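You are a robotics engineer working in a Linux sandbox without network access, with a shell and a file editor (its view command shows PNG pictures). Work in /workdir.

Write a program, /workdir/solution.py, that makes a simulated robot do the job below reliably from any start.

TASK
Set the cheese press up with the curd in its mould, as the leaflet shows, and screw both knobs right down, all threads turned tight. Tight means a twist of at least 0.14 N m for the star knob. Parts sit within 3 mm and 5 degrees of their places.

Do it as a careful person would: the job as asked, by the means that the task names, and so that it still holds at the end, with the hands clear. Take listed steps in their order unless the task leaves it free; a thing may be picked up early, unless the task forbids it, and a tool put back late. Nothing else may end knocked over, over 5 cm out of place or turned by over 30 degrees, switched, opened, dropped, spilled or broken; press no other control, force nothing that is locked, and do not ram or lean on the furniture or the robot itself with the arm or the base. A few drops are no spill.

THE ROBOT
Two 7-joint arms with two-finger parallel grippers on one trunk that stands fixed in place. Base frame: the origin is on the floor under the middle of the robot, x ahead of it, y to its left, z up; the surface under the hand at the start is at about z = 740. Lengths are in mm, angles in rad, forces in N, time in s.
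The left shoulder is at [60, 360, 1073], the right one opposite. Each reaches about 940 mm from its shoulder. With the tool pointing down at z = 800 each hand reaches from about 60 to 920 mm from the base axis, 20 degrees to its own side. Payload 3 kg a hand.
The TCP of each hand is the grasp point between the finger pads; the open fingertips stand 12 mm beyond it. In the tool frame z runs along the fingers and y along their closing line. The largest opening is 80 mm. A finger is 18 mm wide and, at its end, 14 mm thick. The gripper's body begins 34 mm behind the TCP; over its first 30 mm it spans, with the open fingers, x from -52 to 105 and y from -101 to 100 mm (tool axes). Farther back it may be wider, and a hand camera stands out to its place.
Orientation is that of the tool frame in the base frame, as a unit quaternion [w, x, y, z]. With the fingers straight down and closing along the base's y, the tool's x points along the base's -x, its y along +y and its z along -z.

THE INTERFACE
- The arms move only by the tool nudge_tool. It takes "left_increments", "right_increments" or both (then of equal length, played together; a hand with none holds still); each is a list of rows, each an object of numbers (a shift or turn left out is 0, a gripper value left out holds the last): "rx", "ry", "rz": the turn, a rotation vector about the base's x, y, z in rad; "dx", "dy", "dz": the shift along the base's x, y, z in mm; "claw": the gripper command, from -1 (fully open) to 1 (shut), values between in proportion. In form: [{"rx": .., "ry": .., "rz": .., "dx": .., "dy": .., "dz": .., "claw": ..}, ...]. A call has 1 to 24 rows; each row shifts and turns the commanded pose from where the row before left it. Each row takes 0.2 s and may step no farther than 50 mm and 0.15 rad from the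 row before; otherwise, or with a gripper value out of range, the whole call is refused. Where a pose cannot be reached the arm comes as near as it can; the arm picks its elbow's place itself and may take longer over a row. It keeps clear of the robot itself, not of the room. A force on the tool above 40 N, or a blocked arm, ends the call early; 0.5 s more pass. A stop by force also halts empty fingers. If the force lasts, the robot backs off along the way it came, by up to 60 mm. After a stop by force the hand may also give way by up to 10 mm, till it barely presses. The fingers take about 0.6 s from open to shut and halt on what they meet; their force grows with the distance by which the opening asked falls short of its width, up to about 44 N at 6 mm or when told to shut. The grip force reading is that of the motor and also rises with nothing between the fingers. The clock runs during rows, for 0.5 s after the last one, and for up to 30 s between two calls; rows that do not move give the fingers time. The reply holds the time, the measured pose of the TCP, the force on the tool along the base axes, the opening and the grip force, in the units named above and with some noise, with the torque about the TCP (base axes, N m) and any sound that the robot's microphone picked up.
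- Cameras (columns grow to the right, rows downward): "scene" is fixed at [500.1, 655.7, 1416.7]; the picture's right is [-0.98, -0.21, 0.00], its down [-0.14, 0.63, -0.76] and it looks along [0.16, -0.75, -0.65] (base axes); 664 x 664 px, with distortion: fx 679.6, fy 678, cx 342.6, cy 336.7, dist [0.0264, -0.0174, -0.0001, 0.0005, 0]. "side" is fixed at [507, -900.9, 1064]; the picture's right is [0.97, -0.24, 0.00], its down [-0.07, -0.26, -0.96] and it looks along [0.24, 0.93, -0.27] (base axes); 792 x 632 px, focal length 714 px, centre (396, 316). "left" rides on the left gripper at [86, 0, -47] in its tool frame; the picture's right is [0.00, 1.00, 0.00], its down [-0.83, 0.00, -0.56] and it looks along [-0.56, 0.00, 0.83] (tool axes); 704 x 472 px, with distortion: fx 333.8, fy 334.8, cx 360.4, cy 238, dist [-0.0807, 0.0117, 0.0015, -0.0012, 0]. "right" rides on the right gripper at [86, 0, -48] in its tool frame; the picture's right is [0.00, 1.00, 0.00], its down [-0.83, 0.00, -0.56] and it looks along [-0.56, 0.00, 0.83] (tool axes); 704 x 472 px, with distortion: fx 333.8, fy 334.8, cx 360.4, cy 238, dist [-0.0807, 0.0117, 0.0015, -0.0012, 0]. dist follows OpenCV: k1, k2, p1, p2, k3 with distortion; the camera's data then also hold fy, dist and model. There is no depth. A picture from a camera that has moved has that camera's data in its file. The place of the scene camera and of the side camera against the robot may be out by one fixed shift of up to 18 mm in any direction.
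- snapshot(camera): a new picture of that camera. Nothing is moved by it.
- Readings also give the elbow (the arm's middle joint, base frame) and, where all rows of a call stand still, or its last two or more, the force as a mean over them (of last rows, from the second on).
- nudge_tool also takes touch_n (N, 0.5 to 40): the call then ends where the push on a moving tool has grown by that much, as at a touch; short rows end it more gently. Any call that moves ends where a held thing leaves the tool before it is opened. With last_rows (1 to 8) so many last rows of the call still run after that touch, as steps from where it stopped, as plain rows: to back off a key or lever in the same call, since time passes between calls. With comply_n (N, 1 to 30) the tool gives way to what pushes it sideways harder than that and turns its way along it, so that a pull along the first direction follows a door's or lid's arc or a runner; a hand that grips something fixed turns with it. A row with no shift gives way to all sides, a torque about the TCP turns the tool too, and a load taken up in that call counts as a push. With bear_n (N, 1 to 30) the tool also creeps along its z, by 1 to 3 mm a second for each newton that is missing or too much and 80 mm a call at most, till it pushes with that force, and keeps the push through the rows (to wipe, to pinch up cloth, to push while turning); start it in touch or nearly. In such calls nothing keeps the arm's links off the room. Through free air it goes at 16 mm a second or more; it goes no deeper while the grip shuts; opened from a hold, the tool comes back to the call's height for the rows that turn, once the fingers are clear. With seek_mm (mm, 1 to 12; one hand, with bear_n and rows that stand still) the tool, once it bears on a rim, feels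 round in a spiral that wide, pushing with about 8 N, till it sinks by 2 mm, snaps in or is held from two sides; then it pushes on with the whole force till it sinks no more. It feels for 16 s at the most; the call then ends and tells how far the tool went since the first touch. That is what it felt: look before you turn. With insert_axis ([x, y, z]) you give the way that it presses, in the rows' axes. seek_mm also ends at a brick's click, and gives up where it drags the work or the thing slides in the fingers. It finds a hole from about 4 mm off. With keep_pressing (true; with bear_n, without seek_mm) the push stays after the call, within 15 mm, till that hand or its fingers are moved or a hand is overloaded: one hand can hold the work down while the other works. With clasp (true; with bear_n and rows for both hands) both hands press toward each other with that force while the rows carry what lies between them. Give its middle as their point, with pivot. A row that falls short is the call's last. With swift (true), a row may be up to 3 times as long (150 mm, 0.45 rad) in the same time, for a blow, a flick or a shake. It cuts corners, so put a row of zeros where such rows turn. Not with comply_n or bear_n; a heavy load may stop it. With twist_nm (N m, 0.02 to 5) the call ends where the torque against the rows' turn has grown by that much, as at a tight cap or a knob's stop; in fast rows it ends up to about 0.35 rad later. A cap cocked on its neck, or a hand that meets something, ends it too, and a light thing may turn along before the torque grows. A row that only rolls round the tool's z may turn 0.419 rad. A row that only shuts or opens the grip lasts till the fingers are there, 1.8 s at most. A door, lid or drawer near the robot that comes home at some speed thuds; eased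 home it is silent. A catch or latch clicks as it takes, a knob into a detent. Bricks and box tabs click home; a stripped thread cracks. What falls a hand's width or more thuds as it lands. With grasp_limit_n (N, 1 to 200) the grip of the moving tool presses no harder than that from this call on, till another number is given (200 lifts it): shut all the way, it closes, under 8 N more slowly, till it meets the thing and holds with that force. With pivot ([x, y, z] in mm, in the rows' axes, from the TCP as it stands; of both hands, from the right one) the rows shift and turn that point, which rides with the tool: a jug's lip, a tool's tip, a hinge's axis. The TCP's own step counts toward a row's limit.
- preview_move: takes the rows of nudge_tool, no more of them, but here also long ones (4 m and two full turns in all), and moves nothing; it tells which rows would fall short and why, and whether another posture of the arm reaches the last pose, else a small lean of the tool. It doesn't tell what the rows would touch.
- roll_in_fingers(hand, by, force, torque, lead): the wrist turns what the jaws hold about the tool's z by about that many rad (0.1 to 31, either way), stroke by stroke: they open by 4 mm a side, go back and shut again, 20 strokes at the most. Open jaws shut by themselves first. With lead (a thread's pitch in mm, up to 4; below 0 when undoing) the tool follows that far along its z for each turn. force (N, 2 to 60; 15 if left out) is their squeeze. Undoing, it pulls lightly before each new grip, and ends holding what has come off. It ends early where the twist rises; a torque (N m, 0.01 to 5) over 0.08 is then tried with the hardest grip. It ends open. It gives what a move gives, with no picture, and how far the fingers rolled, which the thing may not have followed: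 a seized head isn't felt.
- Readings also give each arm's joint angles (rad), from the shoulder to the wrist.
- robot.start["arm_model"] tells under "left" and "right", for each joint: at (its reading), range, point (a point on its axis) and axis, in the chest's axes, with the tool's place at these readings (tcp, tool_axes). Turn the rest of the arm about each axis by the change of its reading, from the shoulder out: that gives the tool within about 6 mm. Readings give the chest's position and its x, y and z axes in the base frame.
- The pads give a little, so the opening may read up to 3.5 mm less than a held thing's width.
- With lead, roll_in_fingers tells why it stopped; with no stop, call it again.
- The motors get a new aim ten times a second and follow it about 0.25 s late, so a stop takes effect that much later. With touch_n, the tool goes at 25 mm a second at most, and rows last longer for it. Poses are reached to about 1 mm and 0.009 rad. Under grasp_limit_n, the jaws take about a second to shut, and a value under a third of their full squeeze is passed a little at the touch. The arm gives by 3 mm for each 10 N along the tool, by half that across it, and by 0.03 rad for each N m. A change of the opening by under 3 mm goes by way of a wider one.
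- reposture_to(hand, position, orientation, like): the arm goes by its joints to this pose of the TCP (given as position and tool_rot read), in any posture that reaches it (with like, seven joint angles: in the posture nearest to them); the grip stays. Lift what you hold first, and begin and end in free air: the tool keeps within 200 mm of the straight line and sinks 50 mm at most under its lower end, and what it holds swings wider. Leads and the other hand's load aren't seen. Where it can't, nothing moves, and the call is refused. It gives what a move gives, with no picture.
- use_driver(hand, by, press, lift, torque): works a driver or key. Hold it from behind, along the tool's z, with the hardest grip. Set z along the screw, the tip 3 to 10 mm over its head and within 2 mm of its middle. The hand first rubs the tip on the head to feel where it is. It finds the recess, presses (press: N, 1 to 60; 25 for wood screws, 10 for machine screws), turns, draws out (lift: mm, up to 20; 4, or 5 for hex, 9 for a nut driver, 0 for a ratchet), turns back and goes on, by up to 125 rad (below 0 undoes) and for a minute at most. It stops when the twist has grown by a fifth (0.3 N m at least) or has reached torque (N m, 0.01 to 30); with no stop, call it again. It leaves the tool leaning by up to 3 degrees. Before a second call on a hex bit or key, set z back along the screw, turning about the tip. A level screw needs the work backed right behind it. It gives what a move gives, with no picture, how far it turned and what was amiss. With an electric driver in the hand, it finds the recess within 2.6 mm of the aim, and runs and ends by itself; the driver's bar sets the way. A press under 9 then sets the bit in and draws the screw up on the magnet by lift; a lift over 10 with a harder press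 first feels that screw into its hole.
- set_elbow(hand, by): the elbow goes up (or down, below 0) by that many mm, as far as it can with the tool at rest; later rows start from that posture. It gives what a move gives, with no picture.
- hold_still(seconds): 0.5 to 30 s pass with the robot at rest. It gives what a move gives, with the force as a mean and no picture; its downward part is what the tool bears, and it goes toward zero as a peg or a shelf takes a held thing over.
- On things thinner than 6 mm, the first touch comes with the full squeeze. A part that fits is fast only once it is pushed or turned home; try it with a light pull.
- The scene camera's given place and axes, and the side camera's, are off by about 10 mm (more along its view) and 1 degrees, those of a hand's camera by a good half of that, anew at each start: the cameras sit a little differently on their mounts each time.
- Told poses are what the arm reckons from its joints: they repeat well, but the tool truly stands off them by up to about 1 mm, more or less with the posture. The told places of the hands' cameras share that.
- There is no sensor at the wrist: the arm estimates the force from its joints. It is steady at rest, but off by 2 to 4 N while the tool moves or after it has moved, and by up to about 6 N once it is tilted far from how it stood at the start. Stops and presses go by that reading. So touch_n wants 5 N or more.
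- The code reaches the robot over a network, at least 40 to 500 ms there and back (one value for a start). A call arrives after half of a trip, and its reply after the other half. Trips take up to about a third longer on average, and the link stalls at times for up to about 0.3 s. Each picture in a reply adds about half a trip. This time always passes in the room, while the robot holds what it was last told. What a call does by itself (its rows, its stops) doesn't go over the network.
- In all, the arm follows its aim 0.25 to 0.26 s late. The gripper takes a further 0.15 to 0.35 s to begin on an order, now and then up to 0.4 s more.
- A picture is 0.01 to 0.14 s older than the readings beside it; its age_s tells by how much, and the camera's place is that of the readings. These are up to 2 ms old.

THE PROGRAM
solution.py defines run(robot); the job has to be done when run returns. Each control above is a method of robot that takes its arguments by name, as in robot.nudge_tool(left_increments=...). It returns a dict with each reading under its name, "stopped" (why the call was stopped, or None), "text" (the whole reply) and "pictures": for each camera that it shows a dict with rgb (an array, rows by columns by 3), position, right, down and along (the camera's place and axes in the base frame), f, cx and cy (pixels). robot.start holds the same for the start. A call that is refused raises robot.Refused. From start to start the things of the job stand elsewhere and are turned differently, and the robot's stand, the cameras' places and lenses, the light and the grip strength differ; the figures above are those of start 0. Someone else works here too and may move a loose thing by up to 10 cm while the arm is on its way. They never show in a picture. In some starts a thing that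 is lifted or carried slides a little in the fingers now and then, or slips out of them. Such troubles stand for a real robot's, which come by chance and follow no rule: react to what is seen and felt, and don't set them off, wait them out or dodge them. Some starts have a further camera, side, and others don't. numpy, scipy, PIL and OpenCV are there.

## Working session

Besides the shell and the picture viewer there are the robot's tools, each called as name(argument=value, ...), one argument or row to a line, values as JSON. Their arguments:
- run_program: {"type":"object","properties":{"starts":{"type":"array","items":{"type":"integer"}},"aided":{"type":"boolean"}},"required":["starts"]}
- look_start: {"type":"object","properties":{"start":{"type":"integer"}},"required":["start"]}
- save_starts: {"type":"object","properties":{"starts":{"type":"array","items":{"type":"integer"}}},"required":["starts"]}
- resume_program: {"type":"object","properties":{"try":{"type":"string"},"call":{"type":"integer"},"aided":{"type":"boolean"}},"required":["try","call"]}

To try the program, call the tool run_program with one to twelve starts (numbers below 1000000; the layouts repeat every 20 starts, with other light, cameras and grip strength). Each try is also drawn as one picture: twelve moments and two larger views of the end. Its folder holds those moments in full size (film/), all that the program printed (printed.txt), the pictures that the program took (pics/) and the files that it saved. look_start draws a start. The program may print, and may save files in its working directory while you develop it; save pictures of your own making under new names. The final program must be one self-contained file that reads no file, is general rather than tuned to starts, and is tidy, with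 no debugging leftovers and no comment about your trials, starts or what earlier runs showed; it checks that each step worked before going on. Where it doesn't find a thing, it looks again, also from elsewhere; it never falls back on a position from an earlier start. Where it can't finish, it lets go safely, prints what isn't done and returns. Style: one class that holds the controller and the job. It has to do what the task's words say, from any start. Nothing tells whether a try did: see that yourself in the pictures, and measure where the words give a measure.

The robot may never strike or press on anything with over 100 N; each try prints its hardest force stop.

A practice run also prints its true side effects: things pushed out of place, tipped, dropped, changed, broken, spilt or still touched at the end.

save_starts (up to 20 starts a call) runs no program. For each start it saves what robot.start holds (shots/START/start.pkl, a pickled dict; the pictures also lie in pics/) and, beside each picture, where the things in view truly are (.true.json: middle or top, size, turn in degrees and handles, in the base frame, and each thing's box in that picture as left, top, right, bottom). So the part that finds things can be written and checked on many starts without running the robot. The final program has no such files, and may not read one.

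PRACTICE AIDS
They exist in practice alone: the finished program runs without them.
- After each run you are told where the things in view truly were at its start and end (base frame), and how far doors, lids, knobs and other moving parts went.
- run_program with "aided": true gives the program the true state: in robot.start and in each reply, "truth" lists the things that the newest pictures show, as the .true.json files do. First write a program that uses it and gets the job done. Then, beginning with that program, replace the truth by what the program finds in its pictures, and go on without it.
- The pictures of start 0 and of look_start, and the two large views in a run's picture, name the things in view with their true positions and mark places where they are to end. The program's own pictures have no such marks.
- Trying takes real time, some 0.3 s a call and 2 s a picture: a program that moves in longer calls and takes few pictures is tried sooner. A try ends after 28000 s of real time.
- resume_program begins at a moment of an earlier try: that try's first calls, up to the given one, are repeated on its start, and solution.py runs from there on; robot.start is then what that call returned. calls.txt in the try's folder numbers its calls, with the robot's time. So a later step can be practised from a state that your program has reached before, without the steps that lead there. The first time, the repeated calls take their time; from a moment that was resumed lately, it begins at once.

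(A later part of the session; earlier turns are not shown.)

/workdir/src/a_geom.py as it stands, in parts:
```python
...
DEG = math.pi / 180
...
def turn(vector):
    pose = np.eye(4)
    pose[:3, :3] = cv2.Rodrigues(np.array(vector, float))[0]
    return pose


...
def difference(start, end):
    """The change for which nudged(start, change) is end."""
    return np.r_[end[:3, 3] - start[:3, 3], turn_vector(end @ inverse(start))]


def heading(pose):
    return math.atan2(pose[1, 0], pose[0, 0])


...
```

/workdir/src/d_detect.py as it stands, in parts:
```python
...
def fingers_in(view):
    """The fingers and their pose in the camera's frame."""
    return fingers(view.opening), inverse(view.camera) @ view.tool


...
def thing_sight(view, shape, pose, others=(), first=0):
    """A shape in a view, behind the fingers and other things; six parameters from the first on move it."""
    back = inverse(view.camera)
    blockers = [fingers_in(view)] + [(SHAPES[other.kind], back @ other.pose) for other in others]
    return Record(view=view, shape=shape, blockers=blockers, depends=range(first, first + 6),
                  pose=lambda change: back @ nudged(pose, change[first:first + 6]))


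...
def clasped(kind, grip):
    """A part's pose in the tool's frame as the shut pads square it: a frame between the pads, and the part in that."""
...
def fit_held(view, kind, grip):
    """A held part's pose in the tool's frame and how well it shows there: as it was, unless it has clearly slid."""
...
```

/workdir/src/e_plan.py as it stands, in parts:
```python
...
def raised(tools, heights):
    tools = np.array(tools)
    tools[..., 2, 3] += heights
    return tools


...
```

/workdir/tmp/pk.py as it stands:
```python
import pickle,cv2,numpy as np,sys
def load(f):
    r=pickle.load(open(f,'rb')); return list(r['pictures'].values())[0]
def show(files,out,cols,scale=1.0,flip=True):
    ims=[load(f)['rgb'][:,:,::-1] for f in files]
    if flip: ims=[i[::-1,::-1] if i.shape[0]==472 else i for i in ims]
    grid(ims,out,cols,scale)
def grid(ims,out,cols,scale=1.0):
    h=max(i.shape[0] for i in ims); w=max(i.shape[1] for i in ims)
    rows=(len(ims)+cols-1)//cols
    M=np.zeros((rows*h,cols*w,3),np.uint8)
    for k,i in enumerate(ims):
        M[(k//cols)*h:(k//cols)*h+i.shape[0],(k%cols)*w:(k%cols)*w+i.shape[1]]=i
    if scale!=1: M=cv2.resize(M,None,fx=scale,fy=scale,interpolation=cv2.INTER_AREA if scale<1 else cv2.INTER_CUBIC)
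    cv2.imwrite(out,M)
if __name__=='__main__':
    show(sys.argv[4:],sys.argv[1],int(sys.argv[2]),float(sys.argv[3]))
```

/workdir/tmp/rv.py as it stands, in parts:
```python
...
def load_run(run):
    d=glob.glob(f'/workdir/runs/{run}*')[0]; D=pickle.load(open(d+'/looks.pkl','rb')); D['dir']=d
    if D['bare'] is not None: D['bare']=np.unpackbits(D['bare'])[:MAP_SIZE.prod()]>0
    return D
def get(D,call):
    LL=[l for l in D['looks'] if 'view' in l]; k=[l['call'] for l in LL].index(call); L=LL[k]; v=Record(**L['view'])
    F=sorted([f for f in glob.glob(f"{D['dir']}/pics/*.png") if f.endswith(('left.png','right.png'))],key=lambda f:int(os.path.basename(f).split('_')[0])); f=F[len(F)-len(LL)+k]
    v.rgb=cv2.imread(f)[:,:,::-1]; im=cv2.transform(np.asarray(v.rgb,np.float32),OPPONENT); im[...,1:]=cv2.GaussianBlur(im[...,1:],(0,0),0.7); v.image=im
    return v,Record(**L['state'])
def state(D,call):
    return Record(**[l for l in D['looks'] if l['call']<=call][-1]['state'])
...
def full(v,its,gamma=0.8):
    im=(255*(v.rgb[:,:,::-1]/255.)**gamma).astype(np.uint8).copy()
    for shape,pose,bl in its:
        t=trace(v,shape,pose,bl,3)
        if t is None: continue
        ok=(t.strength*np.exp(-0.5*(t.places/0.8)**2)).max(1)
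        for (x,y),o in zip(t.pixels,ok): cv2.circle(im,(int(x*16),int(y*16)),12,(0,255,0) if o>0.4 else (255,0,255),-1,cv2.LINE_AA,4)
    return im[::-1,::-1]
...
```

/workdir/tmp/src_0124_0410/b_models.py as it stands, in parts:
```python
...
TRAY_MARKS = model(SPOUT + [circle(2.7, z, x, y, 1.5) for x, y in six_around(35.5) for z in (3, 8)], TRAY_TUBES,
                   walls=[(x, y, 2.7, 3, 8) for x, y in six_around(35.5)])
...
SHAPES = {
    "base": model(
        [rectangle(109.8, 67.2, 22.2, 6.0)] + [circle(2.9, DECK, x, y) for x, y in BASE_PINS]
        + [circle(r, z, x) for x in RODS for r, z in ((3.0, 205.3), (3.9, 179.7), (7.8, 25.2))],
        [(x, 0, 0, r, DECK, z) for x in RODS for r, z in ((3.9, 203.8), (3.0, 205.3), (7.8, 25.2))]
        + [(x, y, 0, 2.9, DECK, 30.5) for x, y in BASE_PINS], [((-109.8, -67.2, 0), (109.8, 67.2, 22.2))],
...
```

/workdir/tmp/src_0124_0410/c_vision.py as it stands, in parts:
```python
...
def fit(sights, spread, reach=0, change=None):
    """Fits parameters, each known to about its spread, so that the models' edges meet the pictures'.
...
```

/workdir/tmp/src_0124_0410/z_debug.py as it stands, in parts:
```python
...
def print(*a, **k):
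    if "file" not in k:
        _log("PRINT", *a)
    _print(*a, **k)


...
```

```bash
cd /workdir && for s in 211 217 210; do echo "#### $s"; grep "==\|DROP\|PRINT\|plan_\|confirm\|search\|detect_anyhow" runs/023_start$s/log.txt | tail -42 | cut -c1-230; done
```

```text
#### 211
[1026]     detect_anyhow knob n2 [ 704.1 -142.9  770.2] h-58.7 t54.8 0.48 0.66; [ 920.  -160.7  780.9] h-79.6 t97.1 0.47 0.69; [ 921.1 -175.9  780.6] h-173.5 t89.9 0.45 0.58; [524.4 -53.  770.2] h111.6 t44.7 0.32 0.74; [ 761.1 -12
[1026]     confirm knob [704.4 -34.4 773.4] h-83.7 t94.2 0.42 0.66
[1038] PRINT Setback: the knob is not where it was
[1038] == ('knob', 80.0) held=False t=1933.0 cpu=498
[1038]   search knob
[1054]     detect_anyhow knob n4 [ 753.2 -109.2  779.9] h-8.9 t89.9 0.53 0.62; [ 915.9 -167.2  781.5] h163.7 t101.8 0.52 0.50; [ 773.5 -136.8  760.4] h1.3 t20.8 0.45 0.50; [752.8  15.8 780.5] h-170.7 t180.0 0.29 0.67
[1066]     detect_anyhow knob n2 [698.2  18.3 769.5] h136.1 t48.5 0.50 0.56; [688.8 -63.  781. ] h-160.4 t90.0 0.35 0.60; [710.1 -38.  780.8] h173.9 t89.9 0.25 0.64; [ 771.1 -150.6  779. ] h149.5 t180.0 0.24 0.76
[1066]     confirm knob [ 753.7 -116.4  782.7] h96.6 t91.1 0.30 0.82
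[1082]     detect_anyhow knob n8 [705.3 -52.5 779.6] h-57.9 t98.5 0.46 0.61; [703.2 -32.2 778.3] h-74.1 t97.9 0.41 0.62; [ 771.4 -128.4  761.3] h-17.7 t0.0 0.29 0.73; [758.9  12.6 780.1] h156.4 t180.0 0.30 0.69
[1090]     detect_anyhow knob n2 [ 711.1 -117.3  779.8] h-77.7 t94.3 0.36 0.83; [685.8 -90.3 780. ] h84.6 t89.8 0.29 0.79; [521.6 -43.9 781.7] h174.1 t180.0 0.28 0.49; [ 771.5 -129.4  761.9] h-25.7 t0.0 0.23 0.78; [755.1  11.9 764
[1090]     confirm knob [704.8 -48.4 778.7] h-75.7 t94.8 0.43 0.74
[1098]     detect_anyhow knob n2 [ 916.3 -176.3  781.5] h-81.9 t101.0 0.50 0.51; [710.  -98.8 780.2] h-79.2 t93.4 0.37 0.85; [710.2 -80.3 770.6] h-175.9 t45.0 0.27 0.75; [ 760.8 -122.1  763.5] h9.1 t0.1 0.24 0.78; [ 761.5 -143.3  
[1098]     confirm knob [703.  -23.7 779.9] h-78.1 t93.8 0.42 0.70
[1098] == ('knob', 80.0) held=False t=2113.0 cpu=629
[1098]     plan_righting knob [704.8 -48.4 778.7] h-75.7 t94.8 cost inf 
[1098]     plan_tow left 80.0 cost 0.2 [17.9   7.72  0.  ][ 0.   0.  -7.9]
[1115] == ('knob', 80.0) held=False t=2174.0 cpu=641
[1115]     plan_righting knob [704.8 -48.4 778.7] h-75.7 t94.8 cost 9.3 left lean -32 spot [730.  280.  747.7] h0.0 t0.0 stance [1.6 0.2 1.5] h-143.9 t9.8
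[1122] PRINT Setback: the knob is not where it was
[1122] == ('knob', 80.0) held=False t=2190.3 cpu=649
[1122]   search knob
[1139]     detect_anyhow knob n4 [ 699.4 -125.5  779.9] h-81.6 t90.0 0.32 0.62; [ 788.5 -127.   770. ] h131.7 t45.0 0.30 0.73; [709.8 -72.1 779.5] h-94.1 t91.2 0.27 0.72; [743.3 -13.1 762.3] h-18.0 t0.1 0.25 0.73; [ 784.9 -145.2  
[1158]     detect_anyhow knob n8 [ 917.1 -237.1  777.8] h-86.9 t94.0 0.35 0.45; [721.7 -68.5 780. ] h-148.3 t89.9 0.30 0.73; [ 762.5 -112.1  762.4] h-8.7 t0.1 0.24 0.75; [ 803.8 -149.3  767.9] h4.2 t45.2 0.26 0.58; [ 797.1 -107.8 
[1166]     detect_anyhow knob n2 [779.3 -93.2 764.2] h-9.5 t18.6 0.48 0.73; [821.1 -82.3 780.9] h-178.8 t90.1 0.47 0.61; [813.  -43.9 769.5] h51.6 t47.1 0.44 0.54; [ 814.6 -108.   780.4] h89.4 t87.9 0.39 0.72; [ 818.9 -153.6  780.
[1166]     confirm knob [ 918.6 -232.1  779.5] h-89.9 t94.0 0.34 0.27
[1177] PRINT Setback: the knob is not where it was
[1177] == ('knob', 80.0) held=False t=2346.6 cpu=748
[1177]   search knob
[1193]     detect_anyhow knob n4 [ 978.2 -315.1  747.3] h-165.6 t45.9 0.73 0.12; [ 779.2 -119.7  779.3] h-38.1 t91.3 0.39 0.64; [ 785.8 -112.4  779.9] h-163.7 t91.6 0.31 0.75
[1203]     detect_anyhow knob n2 [769.6 -78.2 760.4] h-41.9 t7.1 0.54 0.84; [732.4 -81.8 780.4] h158.2 t179.9 0.42 0.60; [ 809.1 -191.8  780.6] h84.8 t90.1 0.41 0.47; [ 811.7 -162.1  776.1] h-0.1 t90.0 0.39 0.89; [832.6 -89.8 762.
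[1203]     confirm knob [ 978.9 -308.9  748. ] h175.5 t45.0 0.19 0.05
[1219]     detect_anyhow knob n8 [ 903.1 -191.8  781.7] h63.8 t88.8 0.37 0.53; [714.4 -63.9 778.7] h-88.2 t93.1 0.29 0.65; [727.5 -21.2 767.9] h-142.5 t44.9 0.25 0.67; [781.2  28.2 763.5] h-4.2 t0.0 0.21 0.72; [ 780.9 -122.9  781.
[1227]     detect_anyhow knob n2 [854.5 -79.3 738.7] h19.5 t0.0 0.48 0.24; [838.7 -60.9 780.9] h-86.5 t92.2 0.46 0.43; [837.9 -42.  778.4] h-85.4 t93.7 0.44 0.58; [768.9 -83.2 762.3] h-22.7 t0.0 0.36 0.82; [ 816.5 -149.8  781.8] h
[1227]     confirm knob [ 912.1 -193.9  757.2] h61.6 t90.6 0.36 0.30
[1238] PRINT Setback: the knob is not where it was
[1238] == ('knob', 80.0) held=False t=2534.1 cpu=867
[1238]   search knob
[1254]     detect_anyhow knob n4 [ 908.8 -164.   780.7] h-171.5 t101.5 0.51 0.67; [ 772.4 -135.7  780.1] h83.2 t90.0 0.39 0.80; [ 774.4 -120.2  762. ] h-34.6 t0.0 0.23 0.67; [782.8  15.4 762.3] h-34.9 t0.0 0.21 0.76
[1272]     detect_anyhow knob n8 [720.2 -44.6 778.2] h-55.5 t102.0 0.54 0.69; [787.6  14.4 782. ] h153.6 t180.0 0.28 0.79; [ 783.  -122.4  761.9] h-15.4 t0.0 0.22 0.85; [721.3 -17.4 780.5] h-171.2 t179.9 0.22 0.65
[1280]     detect_anyhow knob n2 [719.6 -82.5 780.1] h-90.5 t92.1 0.38 0.77; [726.   37.5 767.2] h107.8 t50.0 0.28 0.54; [ 704.3 -129.3  761.8] h-4.4 t0.0 0.26 0.67; [ 774.1 -134.9  777. ] h-5.9 t89.8 0.25 0.75; [ 778.7 -123.1  76
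[1280]     confirm knob [722.6 -40.4 779.8] h-92.1 t91.5 0.43 0.70
[1283] PRINT Not done: fit the knob, screw a knob down
#### 217
[732]     plan_tow left -80.0 cost 0.0 [15.   35.59  0.  ][ 0.   0.  10.9]
[749] == ('collar', 80.0) held=False t=1350.1 cpu=204
[749]     plan_move collar right cost 1.7 lean -18 open 42 spot None
[760] PRINT Setback: the collar is not where it was
[760] == ('collar', 80.0) held=False t=1372.3 cpu=205
[760]   search collar
[778]     detect_anyhow collar n4 [751.9 -13.1 763. ] h-0.0 t0.0 0.80 0.19; [869.1  75.2 773. ] h-60.3 t90.0 0.36 0.01
[786]     detect_anyhow collar n2 [751.9 -13.8 763.9] h-0.0 t0.0 0.69 0.18; [870.1 142.3 759.3] h175.5 t90.0 0.20 0.00
[786]     confirm collar [751.9 -13.8 763.9] h-0.0 t0.0 0.69 0.18
[786] == ('collar', 80.0) held=False t=1418.2 cpu=214
[786]     plan_move collar left cost inf lean -24 open 42 spot None
[786]     plan_tow left -80.0 cost 0.0 [  4.25 -11.78   0.  ][ 0.   0.  -5.4]
[803] == ('collar', 80.0) held=False t=1480.8 cpu=243
[803]     plan_move collar left cost inf lean -24 open 42 spot None
[803]     plan_tow None
[803]     plan_clearing None
[803] PRINT Setback: the collar is not where it was
[803] == ('collar', 80.0) held=False t=1480.8 cpu=283
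[803]   search collar
[820]     detect_anyhow collar n4 [819.7 -46.2 773.4] h-128.5 t90.0 0.51 0.00; [820.3 -53.1 753.2] h50.0 t90.0 0.33 0.00; [824.4  -8.8 740.1] h0.0 t0.1 0.21 0.00; [823.8 -25.4 739.9] h0.0 t0.0 0.18 0.00
[838]     detect_anyhow collar n8 [758.  -28.6 763.3] h0.0 t0.1 0.84 0.18; [812.4 -31.3 773.5] h-150.8 t90.0 0.23 0.00
[846]     detect_anyhow collar n2 [758.4 -28.8 763.5] h-0.0 t0.0 0.77 0.18; [849.6 101.7 751. ] h-173.4 t90.0 0.25 0.00
[846]     confirm collar [758.4 -28.8 763.5] h0.0 t0.0 0.77 0.18
[846] == ('collar', 80.0) held=False t=1585.7 cpu=300
[846]     plan_move collar left cost inf lean -24 open 42 spot None
[846]     plan_tow right 80.0 cost 0.0 [  7.38 -46.64   0.  ][ 0.   0.  17.8]
[859] == ('collar', 80.0) held=False t=1637.2 cpu=330
[859]     plan_move collar left cost inf lean -24 open 42 spot None
[859]     plan_tow None
[859]     plan_clearing None
[859] PRINT Setback: the collar is not where it was
[859] == ('collar', 80.0) held=False t=1637.2 cpu=371
[859]   search collar
[876]     detect_anyhow collar n4 [763.5 -33.2 765.1] h-0.0 t1.3 0.82 0.18; [774.5 -27.3 775.2] h-35.7 t89.9 0.39 0.14
[884]     detect_anyhow collar n2 [764.9 -31.9 762.6] h-0.0 t0.0 0.81 0.23; [848.  101.7 773.7] h-88.5 t90.0 0.35 0.00; [859.3 103.3 750.8] h-2.9 t90.0 0.26 0.00; [723.2 248.8 747.7] h0.0 t0.0 0.00 0.00
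[884]     confirm collar [764.9 -31.9 762.6] h-0.0 t0.0 0.81 0.23
[884] == ('collar', 80.0) held=False t=1708.5 cpu=380
[884]     plan_move collar left cost inf lean -24 open 42 spot None
[884]     plan_tow None
[884]     plan_clearing None
[884] PRINT Setback: the collar is not where it was
[887] PRINT Not done: fit the collar, fit the knob, fit the knob, screw a knob down, screw a knob down
#### 210
[387]   search oak bar
[403]     detect_anyhow oak bar n4 [694.7 440.4 741.8] h1.0 t18.3 0.42 0.35; [651.5 438.8 744.7] h2.3 t15.5 0.35 0.42
[421]     detect_anyhow oak bar n8 [693.1  20.4 754.4] h89.6 t26.2 0.35 0.34; [1016.5 -327.6  738.8] h89.9 t0.0 0.30 0.70
[432]     detect_anyhow oak bar n2 [ 720.4 -103.3  757.8] h-1.1 t30.4 0.31 0.41; [687.3  51.4 740.9] h89.5 t0.2 0.24 0.54
[432]     confirm oak bar [692.6  19.8 754.3] h89.1 t27.1 0.33 0.37
[440] PRINT Setback: the oak bar is not down on its seat
[440] == ('oak bar', 0) held=False t=862.3 cpu=224
[440]     plan_move oak bar left cost 5.9 lean -12 open 70 spot None
[447] PRINT Setback: the oak bar is not where it was
[447] == ('oak bar', 0) held=False t=880.4 cpu=225
[447]   search oak bar
[464]     detect_anyhow oak bar n4 [684.7 439.9 742.4] h1.0 t19.1 0.40 0.38; [644.5 439.3 742.6] h1.3 t17.8 0.38 0.43
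[483]     detect_anyhow oak bar n8 [684.7 -49.5 737.5] h-89.9 t0.2 0.30 0.65; [684.2 -22.3 738.3] h89.4 t0.1 0.29 0.63
[494] PRINT Setback: the oak bar is not where it was
[494] == ('oak bar', 0) held=False t=986.1 cpu=262
[494]   search oak bar
[510]     detect_anyhow oak bar n4 [691.9 438.7 744.6] h1.8 t17.1 0.41 0.37; [648.5 437.5 745.8] h1.2 t17.7 0.37 0.42
[529]     detect_anyhow oak bar n8 [691.9 438.7 744.6] h1.8 t17.1 0.41 0.37; [648.5 437.5 745.8] h1.2 t17.7 0.37 0.42
[540]     detect_anyhow oak bar n2 [606.5 359.  744.3] h-89.7 t10.6 0.45 0.25; [936.1 344.1 741.1] h86.5 t0.1 0.27 0.51
[540]     confirm oak bar [695.6 441.7 741.1] h0.6 t19.7 0.36 0.26
[548]     detect_anyhow oak bar n2 [542.4 544.1 790.8] h-91.2 t29.7 0.66 0.09; [542.6 541.7 739.1] h-89.9 t0.1 0.29 0.29; [605.6 326.1 743.8] h-89.3 t11.4 0.29 0.38
[548]     confirm oak bar [653.1 445.1 739.1] h0.5 t0.2 0.26 0.24
[556] PRINT Setback: the oak bar is not where it was
[556] == ('oak bar', 0) held=False t=1137.8 cpu=321
[556]   search oak bar
[572]     detect_anyhow oak bar n4 [693.5  60.7 754.9] h88.9 t26.3 0.37 0.31; [691.9 -36.7 755.4] h89.1 t26.7 0.34 0.34
[590]     detect_anyhow oak bar n8 [700.7  50.5 749.9] h89.8 t31.1 0.39 0.35; [699.6 -28.  752. ] h89.1 t31.9 0.34 0.39
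[602]     detect_anyhow oak bar n2 [693.2  31.4 754.3] h89.3 t25.2 0.42 0.38; [683.5  51.  762.8] h-90.6 t0.1 0.30 0.54
[602]     confirm oak bar [692.6  49.8 756.1] h89.3 t24.4 0.45 0.37
[615]     detect_anyhow oak bar n2 [695.7  62.6 741.1] h89.9 t0.2 0.39 0.66; [694.6  15.  740.2] h-89.9 t0.1 0.31 0.71
[615]     confirm oak bar [698.  -32.3 750.8] h89.1 t33.2 0.39 0.52
[615] == ('oak bar', 0) held=False t=1286.0 cpu=383
[615]     plan_move oak bar right cost 12.0 lean 18 open 70 spot None
[621] PRINT Setback: the oak bar is not where it was
[621] == ('oak bar', 0) held=False t=1311.0 cpu=384
[621]   search oak bar
[638]     detect_anyhow oak bar n4 [683.9  17.9 739.8] h89.4 t0.1 0.32 0.66; [683.1  64.1 742.7] h88.8 t0.3 0.32 0.64
[657]     detect_anyhow oak bar n8 [652.3 439.7 742.7] h0.9 t16.2 0.40 0.40; [684.7  12.5 737.7] h89.4 t0.1 0.30 0.58
[666]     detect_anyhow oak bar n2 [711.2 445.6 738.4] h0.8 t0.1 0.31 0.28; [679.3 445.3 738.7] h0.6 t0.1 0.29 0.31
[666]     confirm oak bar [655.  441.5 740.5] h0.7 t17.4 0.32 0.36
[674] PRINT Setback: the oak bar is not where it was
[677] PRINT Not done: fit the oak bar, fit the spring, fit the spring, fit the red bar, fit the collar, fit the collar, fit the knob, fit the knob, screw a knob down, screw a knob down
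```

```bash
cd /workdir && ls runs | tr '\n' ' '; echo; for d in runs/0{11,12,13,14,18,19,20,21,22}_*; do [ -f $d/log.txt ] && grep -H "left the tool\|leaves\|slip\|left the" $d/log.txt | cut -c1-240; done
```

```text
002_start0 003_start0 004_start0 004_start1 004_start2 004_start3 005_start0 006_start0 007_start24 007_start25 007_start26 007_start27 007_start28 007_start29 007_start30 007_start31 008_start0 009_start0 009_start10 009_start5 009_start7 010_start22 010_start24 010_start26 010_start39 011_start40 011_start41 011_start43 011_start46 011_start47 011_start49 012_start40 012_start46 012_start49 013_start40 013_start43 013_start46 013_start49 014_start61 014_start62 014_start64 014_start66 014_start68 014_start71 014_start72 014_start74 014_start76 014_start77 014_start78 014_start79 015_start60 015_start61 015_start62 015_start69 015_start77 015_start79 016_start61 016_start77 016_start79 017_start60 017_start61 017_start62 017_start69 018_start80 018_start83 018_start85 018_start87 018_start88 018_start90 018_start91 018_start93 018_start94 018_start95 018_start97 018_start99 019_start80 020_start80 021_start108 021_start80 021_start83 021_start91 022_start101 022_start102 022_start104 022_start105 022_start106 022_start107 022_start109 022_start110 022_start112 022_start113 022_start114 022_start115 023_start200 023_start203 023_start204 023_start206 023_start209 023_start210 023_start211 023_start216 023_start217 023_start219 
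runs/011_start40/log.txt:[83]   ! nudge_tool stopped in row 1 (left hand): the held thing left the tool; the commanded pose is now the measured one [] [807.2, 262.9, 854.8] F [-1.3, -0.8, 1.6] w 0.0
runs/011_start40/log.txt:[83] PRINT Setback: the left arm was stopped: stopped in row 1 (left hand): the held thing left the tool; the commanded pose is now the measured one
runs/011_start46/log.txt:[651]   ! nudge_tool stopped in row 13 (right hand): the held thing left the tool; the commanded pose is now the measured one [] [734.0, -51.3, 949.0] F [5.6, 5.5, -2.1] w 0.0
runs/011_start47/log.txt:[114]   ! nudge_tool stopped in row 4 (left hand): the held thing left the tool; the commanded pose is now the measured one [] [674.7, 427.3, 819.5] F [0.3, 0.4, -1.1] w 46.0
runs/011_start47/log.txt:[114] PRINT Setback: the left arm was stopped: stopped in row 4 (left hand): the held thing left the tool; the commanded pose is now the measured one
runs/012_start46/log.txt:[116]   ! nudge_tool stopped in row 9 (right hand): the held thing left the tool; the commanded pose is now the measured one [] [767.6, -159.3, 953.4] F [4.1, 0.6, -0.2] w 0.0
runs/012_start49/log.txt:[107]   ! nudge_tool stopped in row 7 (right hand): the held thing left the tool; the commanded pose is now the measured one [] [718.7, -125.3, 948.8] F [5.6, 1.2, -2.1] w 7.8
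runs/012_start49/log.txt:[111]   ! nudge_tool stopped in row 5 (right hand): the held thing left the tool; the commanded pose is now the measured one [] [721.1, -138.7, 951.6] F [5.4, -0.1, -1.4] w 0.0
runs/014_start61/log.txt:[115]   ! nudge_tool stopped in row 1 (left hand): the held thing left the tool; the commanded pose is now the measured one [] [571.2, 250.9, 787.7] F [-0.6, 0.6, 1.3] w 51.1
runs/014_start61/log.txt:[116]   ! nudge_tool stopped in row 4 (left hand): the held thing left the tool; the commanded pose is now the measured one [] [571.2, 251.3, 812.1] F [1.0, 1.3, 0.8] w 38.5
runs/014_start61/log.txt:[116] PRINT Setback: the left arm was stopped: stopped in row 4 (left hand): the held thing left the tool; the commanded pose is now the measured one
runs/014_start61/log.txt:[147]   ! nudge_tool stopped in row 4 (left hand): the held thing left the tool; the commanded pose is now the measured one [] [569.6, 250.3, 813.2] F [0.6, 0.0, 0.4] w 38.0
runs/014_start61/log.txt:[147] PRINT Setback: the left arm was stopped: stopped in row 4 (left hand): the held thing left the tool; the commanded pose is now the measured one
runs/014_start62/log.txt:[118]   ! nudge_tool stopped in row 4 (left hand): the held thing left the tool; the commanded pose is now the measured one [] [682.2, 342.1, 820.1] F [-1.6, 1.6, 0.7] w 38.8
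runs/014_start62/log.txt:[118] PRINT Setback: the left arm was stopped: stopped in row 4 (left hand): the held thing left the tool; the commanded pose is now the measured one
runs/014_start62/log.txt:[645]   ! nudge_tool stopped in row 4 (right hand): the held thing left the tool; the commanded pose is now the measured one [] [649.6, -396.2, 790.9] F [1.7, -3.2, -1.3] w 0.0
runs/014_start62/log.txt:[645] PRINT Setback: the right arm was stopped: stopped in row 4 (right hand): the held thing left the tool; the commanded pose is now the measured one
runs/014_start66/log.txt:[282]   ! nudge_tool stopped in row 15 (right hand): the held thing left the tool; the commanded pose is now the measured one [] [601.3, -135.3, 958.1] F [1.0, 0.0, -1.2] w 0.0
runs/014_start68/log.txt:[51]   ! nudge_tool stopped in row 4 (left hand): the held thing left the tool; the commanded pose is now the measured one [] [634.9, 216.2, 796.3] F [0.9, -1.2, 0.6] w 0.0
runs/014_start68/log.txt:[51] PRINT Setback: the left arm was stopped: stopped in row 4 (left hand): the held thing left the tool; the commanded pose is now the measured one
runs/014_start68/log.txt:[82]   ! nudge_tool stopped in row 4 (left hand): the held thing left the tool; the commanded pose is now the measured one [] [638.5, 217.0, 795.8] F [0.1, -0.4, 1.4] w 0.0
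runs/014_start68/log.txt:[82] PRINT Setback: the left arm was stopped: stopped in row 4 (left hand): the held thing left the tool; the commanded pose is now the measured one
runs/014_start68/log.txt:[113]   ! nudge_tool stopped in row 4 (left hand): the held thing left the tool; the commanded pose is now the measured one [] [633.9, 219.9, 797.6] F [-1.3, -1.0, 1.5] w 0.0
runs/014_start68/log.txt:[113] PRINT Setback: the left arm was stopped: stopped in row 4 (left hand): the held thing left the tool; the commanded pose is now the measured one
runs/014_start68/log.txt:[144]   ! nudge_tool stopped in row 4 (left hand): the held thing left the tool; the commanded pose is now the measured one [] [637.7, 219.8, 797.9] F [-1.5, 0.0, 0.3] w 0.0
runs/014_start68/log.txt:[144] PRINT Setback: the left arm was stopped: stopped in row 4 (left hand): the held thing left the tool; the commanded pose is now the measured one
runs/014_start71/log.txt:[57]   ! nudge_tool stopped in row 2 (left hand): the held thing left the tool; the commanded pose is now the measured one [] [871.8, 322.4, 858.5] F [-0.2, 2.9, -0.8] w 0.0
runs/014_start71/log.txt:[57] PRINT Setback: the left arm was stopped: stopped in row 2 (left hand): the held thing left the tool; the commanded pose is now the measured one
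runs/014_start71/log.txt:[124]   ! nudge_tool stopped in row 12 (right hand): the held thing left the tool; the commanded pose is now the measured one [] [685.0, -68.7, 973.9] F [0.5, 0.1, -1.3] w 0.0
runs/014_start71/log.txt:[124] PRINT Setback: the right arm was stopped: stopped in row 12 (right hand): the held thing left the tool; the commanded pose is now the measured one
runs/014_start71/log.txt:[493]   ! nudge_tool stopped in row 3 (right hand): the held thing left the tool; the commanded pose is now the measured one [] [857.1, -218.6, 868.4] F [-0.1, -0.4, -1.8] w 0.0
runs/014_start71/log.txt:[493] PRINT Setback: the right arm was stopped: stopped in row 3 (right hand): the held thing left the tool; the commanded pose is now the measured one
runs/014_start74/log.txt:[114]   ! nudge_tool stopped in row 4 (left hand): the held thing left the tool; the commanded pose is now the measured one [] [649.0, 522.7, 821.0] F [0.0, 0.2, 0.9] w 39.1
runs/014_start74/log.txt:[114] PRINT Setback: the left arm was stopped: stopped in row 4 (left hand): the held thing left the tool; the commanded pose is now the measured one
runs/014_start74/log.txt:[480]   ! nudge_tool stopped in row 14 (right hand): the held thing left the tool; the commanded pose is now the measured one ['heard: thud'] [758.6, 133.2, 972.3] F [-1.0, -1.8, 0.0] w 0.0
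runs/014_start74/log.txt:[480] PRINT Setback: the right arm was stopped: stopped in row 14 (right hand): the held thing left the tool; the commanded pose is now the measured one
runs/014_start77/log.txt:[174]   ! nudge_tool stopped in row 4 (left hand): the held thing left the tool; the commanded pose is now the measured one [] [576.2, 270.2, 813.0] F [0.1, 0.6, 0.3] w 39.6
runs/014_start77/log.txt:[174] PRINT Setback: the left arm was stopped: stopped in row 4 (left hand): the held thing left the tool; the commanded pose is now the measured one
runs/014_start77/log.txt:[205]   ! nudge_tool stopped in row 4 (left hand): the held thing left the tool; the commanded pose is now the measured one [] [575.8, 269.8, 807.3] F [-0.4, -0.1, 0.2] w 47.2
runs/014_start77/log.txt:[205] PRINT Setback: the left arm was stopped: stopped in row 4 (left hand): the held thing left the tool; the commanded pose is now the measured one
runs/014_start78/log.txt:[675]   ! nudge_tool stopped in row 1 (left hand): the held thing left the tool; the commanded pose is now the measured one [] [602.2, -87.9, 950.0] F [0.9, 0.6, -1.4] w 34.6
runs/014_start79/log.txt:[114]   ! nudge_tool stopped in row 4 (left hand): the held thing left the tool; the commanded pose is now the measured one [] [677.0, 375.7, 820.9] F [0.5, 0.6, -1.4] w 35.3
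runs/014_start79/log.txt:[114] PRINT Setback: the left arm was stopped: stopped in row 4 (left hand): the held thing left the tool; the commanded pose is now the measured one
runs/018_start87/log.txt:[215]   ! nudge_tool stopped in row 5 (right hand): the held thing left the tool; the commanded pose is now the measured one [] [791.6, -161.1, 929.0] F [0.7, -2.7, -1.3] w 0.0
runs/018_start87/log.txt:[215] PRINT Setback: the right arm was stopped: stopped in row 5 (right hand): the held thing left the tool; the commanded pose is now the measured one
runs/018_start87/log.txt:[458]   ! nudge_tool stopped in row 9 (right hand): the held thing left the tool; the commanded pose is now the measured one [] [680.6, -112.3, 813.4] F [-1.8, 0.9, -1.7] w 0.0
runs/018_start87/log.txt:[458] PRINT Setback: the right arm was stopped: stopped in row 9 (right hand): the held thing left the tool; the commanded pose is now the measured one
runs/018_start91/log.txt:[121]   ! nudge_tool stopped in row 24 (left hand): the held thing left the tool; the commanded pose is now the measured one ['heard: thud'] [754.6, 153.5, 899.5] F [-2.9, -0.4, 0.6] w 0.0
runs/018_start91/log.txt:[121] PRINT Setback: the left arm was stopped: stopped in row 24 (left hand): the held thing left the tool; the commanded pose is now the measured one
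runs/018_start93/log.txt:[322]   ! nudge_tool stopped in row 2 (right hand): the held thing left the tool; the commanded pose is now the measured one [] [571.9, 33.5, 858.9] F [-2.2, 0.0, 2.6] w 0.0
runs/018_start93/log.txt:[322] PRINT Setback: the right arm was stopped: stopped in row 2 (right hand): the held thing left the tool; the commanded pose is now the measured one
runs/018_start99/log.txt:[121]   ! nudge_tool stopped in row 15 (left hand): the held thing left the tool; the commanded pose is now the measured one ['heard: thud, thud'] [742.8, 205.7, 947.7] F [0.0, 1.0, -1.1] w 35.5
runs/018_start99/log.txt:[121] PRINT Setback: the left arm was stopped: stopped in row 15 (left hand): the held thing left the tool; the commanded pose is now the measured one
runs/022_start101/log.txt:[407]   ! nudge_tool stopped in row 24 (left hand): the held thing left the tool; the commanded pose is now the measured one [] [617.1, 43.5, 954.9] F [-0.7, -1.0, -0.3] w 0.0
runs/022_start101/log.txt:[603]   ! nudge_tool stopped in row 3 (right hand): the held thing left the tool; the commanded pose is now the measured one [] [586.1, -299.5, 826.6] F [-1.1, 0.1, -1.1] w 0.0
runs/022_start101/log.txt:[603] PRINT Setback: the right arm was stopped: stopped in row 3 (right hand): the held thing left the tool; the commanded pose is now the measured one
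runs/022_start102/log.txt:[353]   ! nudge_tool stopped in row 1 (right hand): the held thing left the tool; the commanded pose is now the measured one [] [816.1, -111.5, 821.4] F [0.3, -2.8, -1.1] w 0.0
runs/022_start102/log.txt:[353] PRINT Setback: the right arm was stopped: stopped in row 1 (right hand): the held thing left the tool; the commanded pose is now the measured one
runs/022_start104/log.txt:[59]   ! nudge_tool stopped in row 10 (left hand): the held thing left the tool; the commanded pose is now the measured one [] [832.9, 344.6, 795.1] F [1.2, 1.1, -0.2] w 0.0
runs/022_start104/log.txt:[59] PRINT Setback: the left hand did not get through: stopped in row 10 (left hand): the held thing left the tool; the commanded pose is now the measured one
runs/022_start104/log.txt:[103]   ! nudge_tool stopped in row 10 (left hand): the held thing left the tool; the commanded pose is now the measured one [] [736.8, 187.0, 912.7] F [1.6, 2.2, 1.8] w 0.0
runs/022_start104/log.txt:[103] PRINT Setback: the left arm was stopped: stopped in row 10 (left hand): the held thing left the tool; the commanded pose is now the measured one
runs/022_start107/log.txt:[286]   ! nudge_tool stopped in row 11 (left hand): the held thing left the tool; the commanded pose is now the measured one ['heard: thud'] [692.1, 98.5, 951.1] F [0.0, -2.3, -0.6] w 0.0
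runs/022_start107/log.txt:[286] PRINT Setback: the left arm was stopped: stopped in row 11 (left hand): the held thing left the tool; the commanded pose is now the measured one
runs/022_start107/log.txt:[467]   ! nudge_tool stopped in row 21 (right hand): the held thing left the tool; the commanded pose is now the measured one [] [755.7, -94.1, 940.5] F [-1.0, 0.4, -0.4] w 0.0
runs/022_start107/log.txt:[467] PRINT Setback: the right arm was stopped: stopped in row 21 (right hand): the held thing left the tool; the commanded pose is now the measured one
runs/022_start114/log.txt:[375]   ! nudge_tool stopped in row 3 (right hand): the held thing left the tool; the commanded pose is now the measured one [] [829.4, -210.9, 813.7] F [-0.4, 1.1, 1.1] w 0.0
runs/022_start114/log.txt:[375] PRINT Setback: the right arm was stopped: stopped in row 3 (right hand): the held thing left the tool; the commanded pose is now the measured one
runs/022_start114/log.txt:[510]   ! nudge_tool stopped in row 18 (right hand): the held thing left the tool; the commanded pose is now the measured one [] [754.8, 95.7, 933.5] F [0.8, -0.2, 0.7] w 0.0
runs/022_start114/log.txt:[510] PRINT Setback: the right arm was stopped: stopped in row 18 (right hand): the held thing left the tool; the commanded pose is now the measured one
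```

```bash
cd /workdir && cat tmp/tight.py; python3 tmp/tight.py 022 | cut -c1-260
```

```text
import sys,re,glob
for run in sys.argv[1:]:
  for d in sorted(glob.glob(f"runs/{run}_start*")):
    L=open(d+"/log.txt").read().split("\n")
    out=[]
    idx=[i for i,l in enumerate(L) if "stroked" in l]
    # group by screw_down
    groups=[];cur=None
    for i,l in enumerate(L):
        if l.endswith("screw_down"): cur=[];groups.append(cur)
        if "stroked" in l:
            m=re.search(r"stroked \[\s*([-\d.]+)\s+([\d.]+)\s*\] grip (\d+)",l)
            nxt=next((x for x in L[i+1:i+6] if "fit_standing knob" in x),"")
            mm=re.findall(r"\[([^\]]*)\]",nxt)
            lag=mm[-1].split()[-1] if len(mm)>1 else "?"
            sh=nxt.split("n1 ")[-1][:4]
            tz=re.search(r"T \[([^\]]*)\]",next(x for x in L[i::-1] if " stroke " in x)).group(1).split(",")[-1]
            cur.append(f"{m.group(1)}{'!' if m.group(2).startswith('1') else ''}{'F' if m.group(3)=='30' else ''}/lag{lag}/T{tz.strip()}")
    print(d[5:], " || ".join(f"n{len(g)} "+" ".join(g[-3:]) for g in groups))
    for l in L:
        if "PRINT" in l and "tight" not in l or "heard" in l: print("      ",l[:170])
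022_start101 n20 2.08/lag0.7/T-0.06 2.11/lag-24.5/T0.0 0.38F/lag19.7/T0.49 || n24 2.09/lag-0.2/T-0.09 2.09/lag3.5/T0.22 0.39F/lag22.1/T0.36
       [603] PRINT Setback: the right arm was stopped: stopped in row 3 (right hand): the held thing left the tool; the commanded pose is now the measured one
       [605] PRINT Setback: the knob is not where it was
022_start102 n20 1.82!/lag-0./T-0.12 0.4F/lag7.7/T0.19 0.39F/lag22.4/T0.37 || n38 1.02/lag0.7/T-0.19 1.06/lag10.2/T0.05 0.39F/lag21./T0.3
       [145] PRINT Setback: the follower is not where it was
       [353] PRINT Setback: the right arm was stopped: stopped in row 1 (right hand): the held thing left the tool; the commanded pose is now the measured one
       [355] PRINT Setback: the spring is not where it was
       [837] PRINT Setback: the knob is not where it was
022_start104 
       [59] PRINT Setback: the left hand did not get through: stopped in row 10 (left hand): the held thing left the tool; the commanded pose is now the measured one
       [61] PRINT Setback: the tray is not where it was
       [103] PRINT Setback: the left arm was stopped: stopped in row 10 (left hand): the held thing left the tool; the commanded pose is now the measured one
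       [105] PRINT Setback: the tray is not where it was
       [160] PRINT Setback: the tray is not where it was
       [214] PRINT Setback: the tray is not where it was
       [259] PRINT Setback: the tray is not where it was
       [313] PRINT Setback: the tray is not where it was
       [366] PRINT Setback: the tray is not where it was
       [411] PRINT Setback: the tray is not where it was
       [466] PRINT Setback: the tray is not where it was
       [519] PRINT Setback: the tray is not where it was
       [564] PRINT Setback: the tray is not where it was
       [619] PRINT Setback: the tray is not where it was
       [672] PRINT Setback: the tray is not where it was
       [717] PRINT Setback: the tray is not where it was
       [771] PRINT Setback: the tray is not where it was
       [824] PRINT Setback: the tray is not where it was
       [869] PRINT Setback: the tray is not where it was
       [924] PRINT Setback: the tray is not where it was
       [978] PRINT Setback: the tray is not where it was
       [1023] PRINT Setback: the tray is not where it was
       [1077] PRINT Setback: the tray is not where it was
       [1131] PRINT Setback: the tray is not where it was
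       [1176] PRINT Setback: the tray is not where it was
       [1230] PRINT Setback: the tray is not where it was
       [1233] PRINT Not done: fit the tray, fit the mould, fit the curd, fit the follower, fit the pusher, fit the oak bar, fit the spring, fit the spring, fit the red bar, fit 
022_start105 n22 2.09/lag0.3/T0.04 2.04!/lag0.3/T-0.05 0.39F/lag14.3/T0.32 || n20 2.11/lag0.1/T0.11 1.21!/lag16./T-0.04 0.39F/lag22.1/T0.58
       [146] PRINT Setback: the curd is not where it was
022_start106 n20 2.1/lag-0.1/T-0.33 2.07!/lag21.8/T-0.22 0.39F/lag22.1/T0.18 || n19 2.09/lag-0./T-0.21 2.09/lag11.6/T-0.1 0.4F/lag13.4/T-0.2
022_start107 n21 2.09/lag-0.1/T0.02 2.09/lag14.5/T-0.01 0.39F/lag16.1/T0.55 || n23 0.38F/lag5.6/T0.43 0.41F/lag-9.3/T0.23 0.4F/lag9.5/T0.08
       [286]   ! nudge_tool stopped in row 11 (left hand): the held thing left the tool; the commanded pose is now the measured one ['heard: thud'] [692.1, 98.5, 951.1] F [0.0, 
       [286] PRINT Setback: the left arm was stopped: stopped in row 11 (left hand): the held thing left the tool; the commanded pose is now the measured one
       [288] PRINT Setback: the spring is not where it was
       [467] PRINT Setback: the right arm was stopped: stopped in row 21 (right hand): the held thing left the tool; the commanded pose is now the measured one
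       [469] PRINT Setback: the collar is not where it was
022_start109 n21 2.09/lag-0./T0.13 1.8!/lag0.1/T0.03 0.4F/lag12.8/T0.07 || n21 0.39F/lag1.3/T0.41 0.27!/lag15.6/T0.05 0.39F/lag22.2/T0.39
022_start110 n20 2.1/lag2.5/T0.08 0.08!/lag8.3/T-0.06 0.39F/lag14.9/T0.32 || n21 2.1/lag0.1/T0.06 2.07!/lag0.5/T-0.04 0.4F/lag10.5/T0.35
022_start112 n23 2.1/lag-0.3/T0.1 1.06!/lag2.5/T-0.09 0.38F/lag13.2/T0.57 || n39 1.06/lag-0.1/T-0.04 0.96!/lag15.3/T-0.03 0.39F/lag12.7/T0.22
022_start113 n38 1.05/lag-0.2/T-0.3 1.04/lag15.1/T-0.05 0.39F/lag20.4/T0.24 || n19 2.09/lag-0.5/T-0.08 2.09/lag11.6/T-0.06 0.4F/lag14.9/T0.1
       [146] PRINT Setback: the follower is not where it was
022_start114 n28 2.1/lag-0.5/T0.24 0.83!/lag0.3/T0.09 0.39F/lag17.2/T0.66 || n30 2.1/lag-0.3/T-0.01 1.26!/lag5.9/T0.07 0.39F/lag16.1/T0.69
       [185] PRINT Setback: the curd is not where it was
       [375] PRINT Setback: the right arm was stopped: stopped in row 3 (right hand): the held thing left the tool; the commanded pose is now the measured one
       [377] PRINT Setback: the oak bar is not where it was
       [510] PRINT Setback: the right arm was stopped: stopped in row 18 (right hand): the held thing left the tool; the commanded pose is now the measured one
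       [512] PRINT Setback: the spring is not where it was
       [949] PRINT Setback: the knob does not go in
022_start115 n24 2.02/lag0.1/T0.07 0.65!/lag0./T0.03 0.4F/lag11.4/T0.28 || n22 2.09/lag-0.1/T0.11 1.88!/lag0.2/T-0.01 0.4F/lag12.6/T0.13
       [457] PRINT Setback: the fingers missed the collar
       [465] PRINT Setback: the collar is not where it was
```

```bash
cd /workdir && export OMP_NUM_THREADS=1 && cat tmp/dev.py | head -30; cat > tmp/tr9.py <<'E'
from rv import *
D=load_run('023_start209')
v,S=get(D,89)
S0=state(D,86)
LL=[l for l in D['looks'] if 'view' in l]
v84,S84=get(D,84)
tray=[t for t in S84.things if t.kind=='tray'][0]
# grip before lift
tool=raised(v.tool,-25)
frame,local=clasped('tray',inverse(tool)@tray.pose); g=frame@local
pose=v.tool@g
print(pose[:3,3],heading(pose)/DEG)
for a in range(-27,28,3):
    one=pose@turn(a*DEG*Z); print(a, round(fit([thing_sight(v,TRAY_MARKS,one)],[0.3,0.3,0.2,0,0,0.03])[1],2),end=' | ')
print()
r=fit_held(v,'tray',g); print(r[1],difference(g,r[0]))
its=[(SHAPES['tray'],inverse(v.camera)@pose,[fingers_in(v)])]
grid([full(v,[]),full(v,its)],'tmp/m1.png',2,1.0)
E
python3 tmp/tr9.py
```

```text
import sys,glob,pickle,os
sys.path.insert(0,'/workdir/tmp')
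from pk import grid
for _f in sorted(glob.glob('/workdir/src/[a-y]_*.py')): exec(compile(open(_f).read(),_f,'exec'))
np.set_printoptions(suppress=True,precision=3,linewidth=200)
if 'CAMERA_MOUNT' not in globals():
    CAMERA_MOUNT=shift(86,0,-47.5); CAMERA_MOUNT[:3,:3]=Rotation.from_matrix(np.array([[0,1,0],[-0.8269,0,-0.5624],[-0.5624,0,0.8269]]).T).as_matrix()
def loadv(f):
    r=pickle.load(open(f,'rb')); h,p=list(r['pictures'].items())[0]; st=r['read']
    v=make_view(h,p,st[h+'_position'],st[h+'_grip_width']); v.rgb=p['rgb']; v.f=f; v.told=np.array(p['position']); return v
def overlay(v,items,size=360,pad=12,box=None,gamma=0.75,raw=False):
    U=[]
    for shape,pose,bl in items:
        t=trace(v,shape,pose,bl,3)
        if t is not None:
            ok=(t.strength*np.exp(-0.5*(t.places/0.8)**2)).max(1); U.append(np.c_[t.pixels,ok])
    U=np.vstack(U) if U else np.array([[352,236,0.]])
    if box is None:
        lo=U[:,:2].min(0)-pad; hi=U[:,:2].max(0)+pad; c=(lo+hi)/2; s=(hi-lo).max()
    else: c=np.array(box[:2],float); s=box[2]
    k=size/s; A=np.array([[-k,0,size/2+k*c[0]],[0,-k,size/2+k*c[1]]])
    im=cv2.warpAffine((255*(v.rgb[:,:,::-1]/255.)**gamma).astype(np.uint8),A,(size,size),flags=cv2.INTER_CUBIC)
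    if not raw:
      for x,y,o in U:
        q=A@[x,y,1]; cv2.circle(im,(int(q[0]*16),int(q[1]*16)),14,(0,255,0) if o>0.4 else (255,0,255),-1,cv2.LINE_AA,4)
    return im
def truth(s):
    import json
    th={}
    for c in ['left','right','scene','side']:
[889.956 317.256 772.238] -167.2380629437439
-27 0.17 | -24 0.22 | -21 0.16 | -18 0.31 | -15 0.32 | -12 0.35 | -9 0.62 | -6 0.63 | -3 0.27 | 0 0.29 | 3 0.3 | 6 0.19 | 9 0.19 | 12 0.18 | 15 0.15 | 18 0.25 | 21 0.13 | 24 0.14 | 27 0.14 | 
0.6952012831439969 [-1.749 -0.234  0.567  0.015 -0.003  0.094]
```

View /workdir/tmp/m1.png

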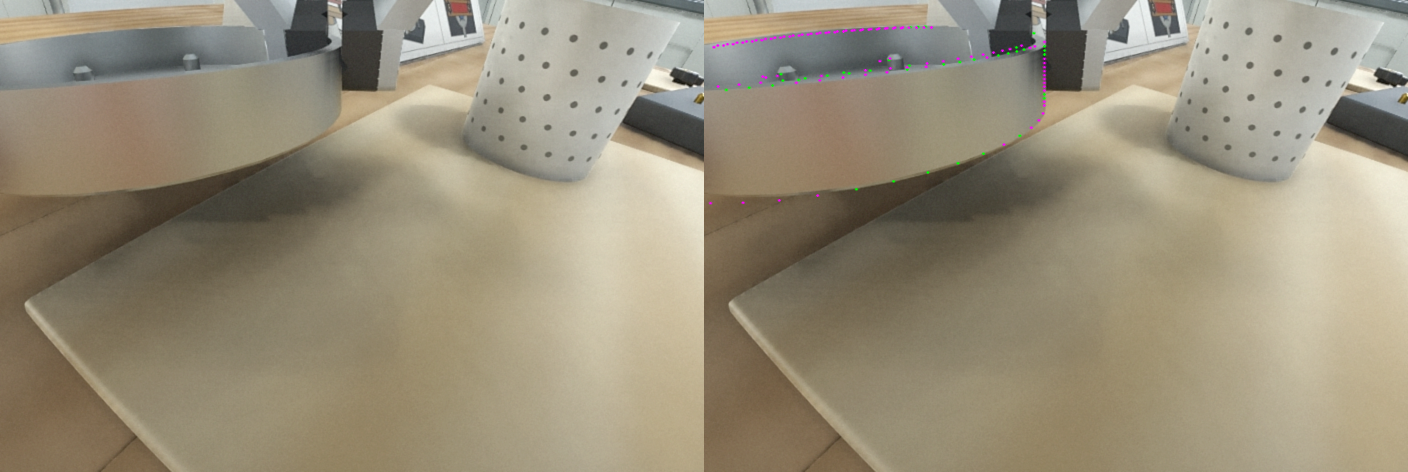

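```bash
cd /workdir && cat > tmp/sl.py <<'E'
import re,glob,numpy as np
for f in sorted(glob.glob('runs/0[12]*/log.txt')):
    if f[5:8] in('010','011','012','013','015','016','017','019','020'): continue
    for l in open(f):
        m=re.match(r'\[(\d+)\]\s+fit_held (.+?) ([\d.]+) \[(.*?)\]\[(.*?)\]',l)
        if m:
            d=np.array(m[4].split(),float); r=np.array(m[5].split(),float)
            if float(m[3])>0.35 and (np.linalg.norm(d)>3 or (np.abs(r).max()>6 and m[2] not in('knob',))): print(f[5:-8],m[1],m[2],m[3],d,r)
E
python3 tmp/sl.py
```

```text
014_start61 359 oak bar 0.69 [ 0.62 -0.17  3.27] [-0.   2.   0.2]
014_start62 157 curd 0.67 [-1.88 -0.24  3.87] [ 0.4 -2.6  0.1]
014_start62 286 oak bar 0.68 [1.37 0.25 4.57] [-0.8  2.7 -0.2]
014_start66 225 curd 0.71 [-0.57  0.36  4.92] [-0.3  0.2  0. ]
014_start68 177 tray 0.77 [-0.52 -2.03  4.31] [ 4.7 -0.1  0.2]
014_start74 457 collar 0.83 [-11.61  -0.88  20.76] [ 0.2 -0.1  0.1]
014_start78 140 curd 0.69 [-6.17  0.17  7.3 ] [-0.3 -4.5 -0. ]
014_start79 54 tray 0.68 [-3.39 -0.71  0.42] [ 0.6 -0.4  2.1]
018_start87 430 spring 0.57 [-6.62  0.02  4.89] [0.  3.3 0.1]
018_start88 148 tray 0.70 [0.08 0.11 4.58] [-0.5  0.1 -0.1]
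018_start91 61 spring 0.75 [ 0.35 -0.29  8.61] [0.3 3.1 0.1]
018_start93 150 follower 0.78 [1.09 0.12 4.93] [-0.3  4.3 -0. ]
018_start93 157 follower 0.75 [ 0.27 -0.09  5.31] [0.3 0.8 0. ]
021_start108 132 curd 0.63 [-0.8   0.18 10.73] [-0.1  0.1 -0. ]
021_start91 81 tray 0.43 [-5.96  0.46 15.82] [-0.2 -9.6 -3.8]
021_start91 123 tray 0.68 [-2.97 -0.36  0.23] [ 0.4 -0.5  4. ]
021_start91 760 knob 0.79 [-0.64  0.13  3.48] [-0.6 -0.1 -0. ]
022_start101 220 oak bar 0.76 [ 0.61 -0.02  3.16] [0.3 1.9 0.1]
022_start102 290 oak bar 0.71 [-0.64  0.08  3.85] [-0.3  2.1 -0. ]
022_start102 637 collar 0.77 [1.03 0.02 4.35] [-0.2  6.4 -0.1]
022_start104 54 tray 0.72 [ 1.43 -1.06  2.73] [ 2.4  0.7 -1.8]
022_start107 221 oak bar 0.66 [ 0.76 -0.    9.21] [-0.1  2.8 -0.2]
022_start107 256 oak bar 0.67 [ 1.37 -0.13  3.42] [-0.2  4.6  0. ]
022_start109 53 tray 0.74 [ 3.13 -0.35  1.46] [ 0.4  0.5 -3.8]
022_start112 251 oak bar 0.82 [ 4.31 -0.49  4.91] [ 0.4  7.7 -0.1]
023_start200 126 tray 0.63 [-0.02 -0.09  4.84] [ 0.4 -0.1 -0.5]
023_start209 89 tray 0.75 [-3.04 -0.37 -8.1 ] [ -7.9   0.3 -22.7]
023_start211 219 curd 0.76 [-1.08  0.05 13.41] [-0.1 -2.3  0. ]
023_start211 272 curd 0.67 [ 1.47 -0.01  9.37] [-0.3  0.3  0. ]
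023_start217 79 tray 0.67 [-1.57 -1.24  2.33] [ 2.3 -0.7  1.4]
023_start217 437 oak bar 0.86 [ 8.69  0.26 19.76] [-0.3 12.8 -0.1]
023_start217 450 oak bar 0.77 [ -3.61   0.05 -11.78] [-0.1 -4.3 -0.4]
023_start219 99 tray 0.71 [ 0.85 -1.1   2.66] [ 2.6  0.9 -1.7]
```

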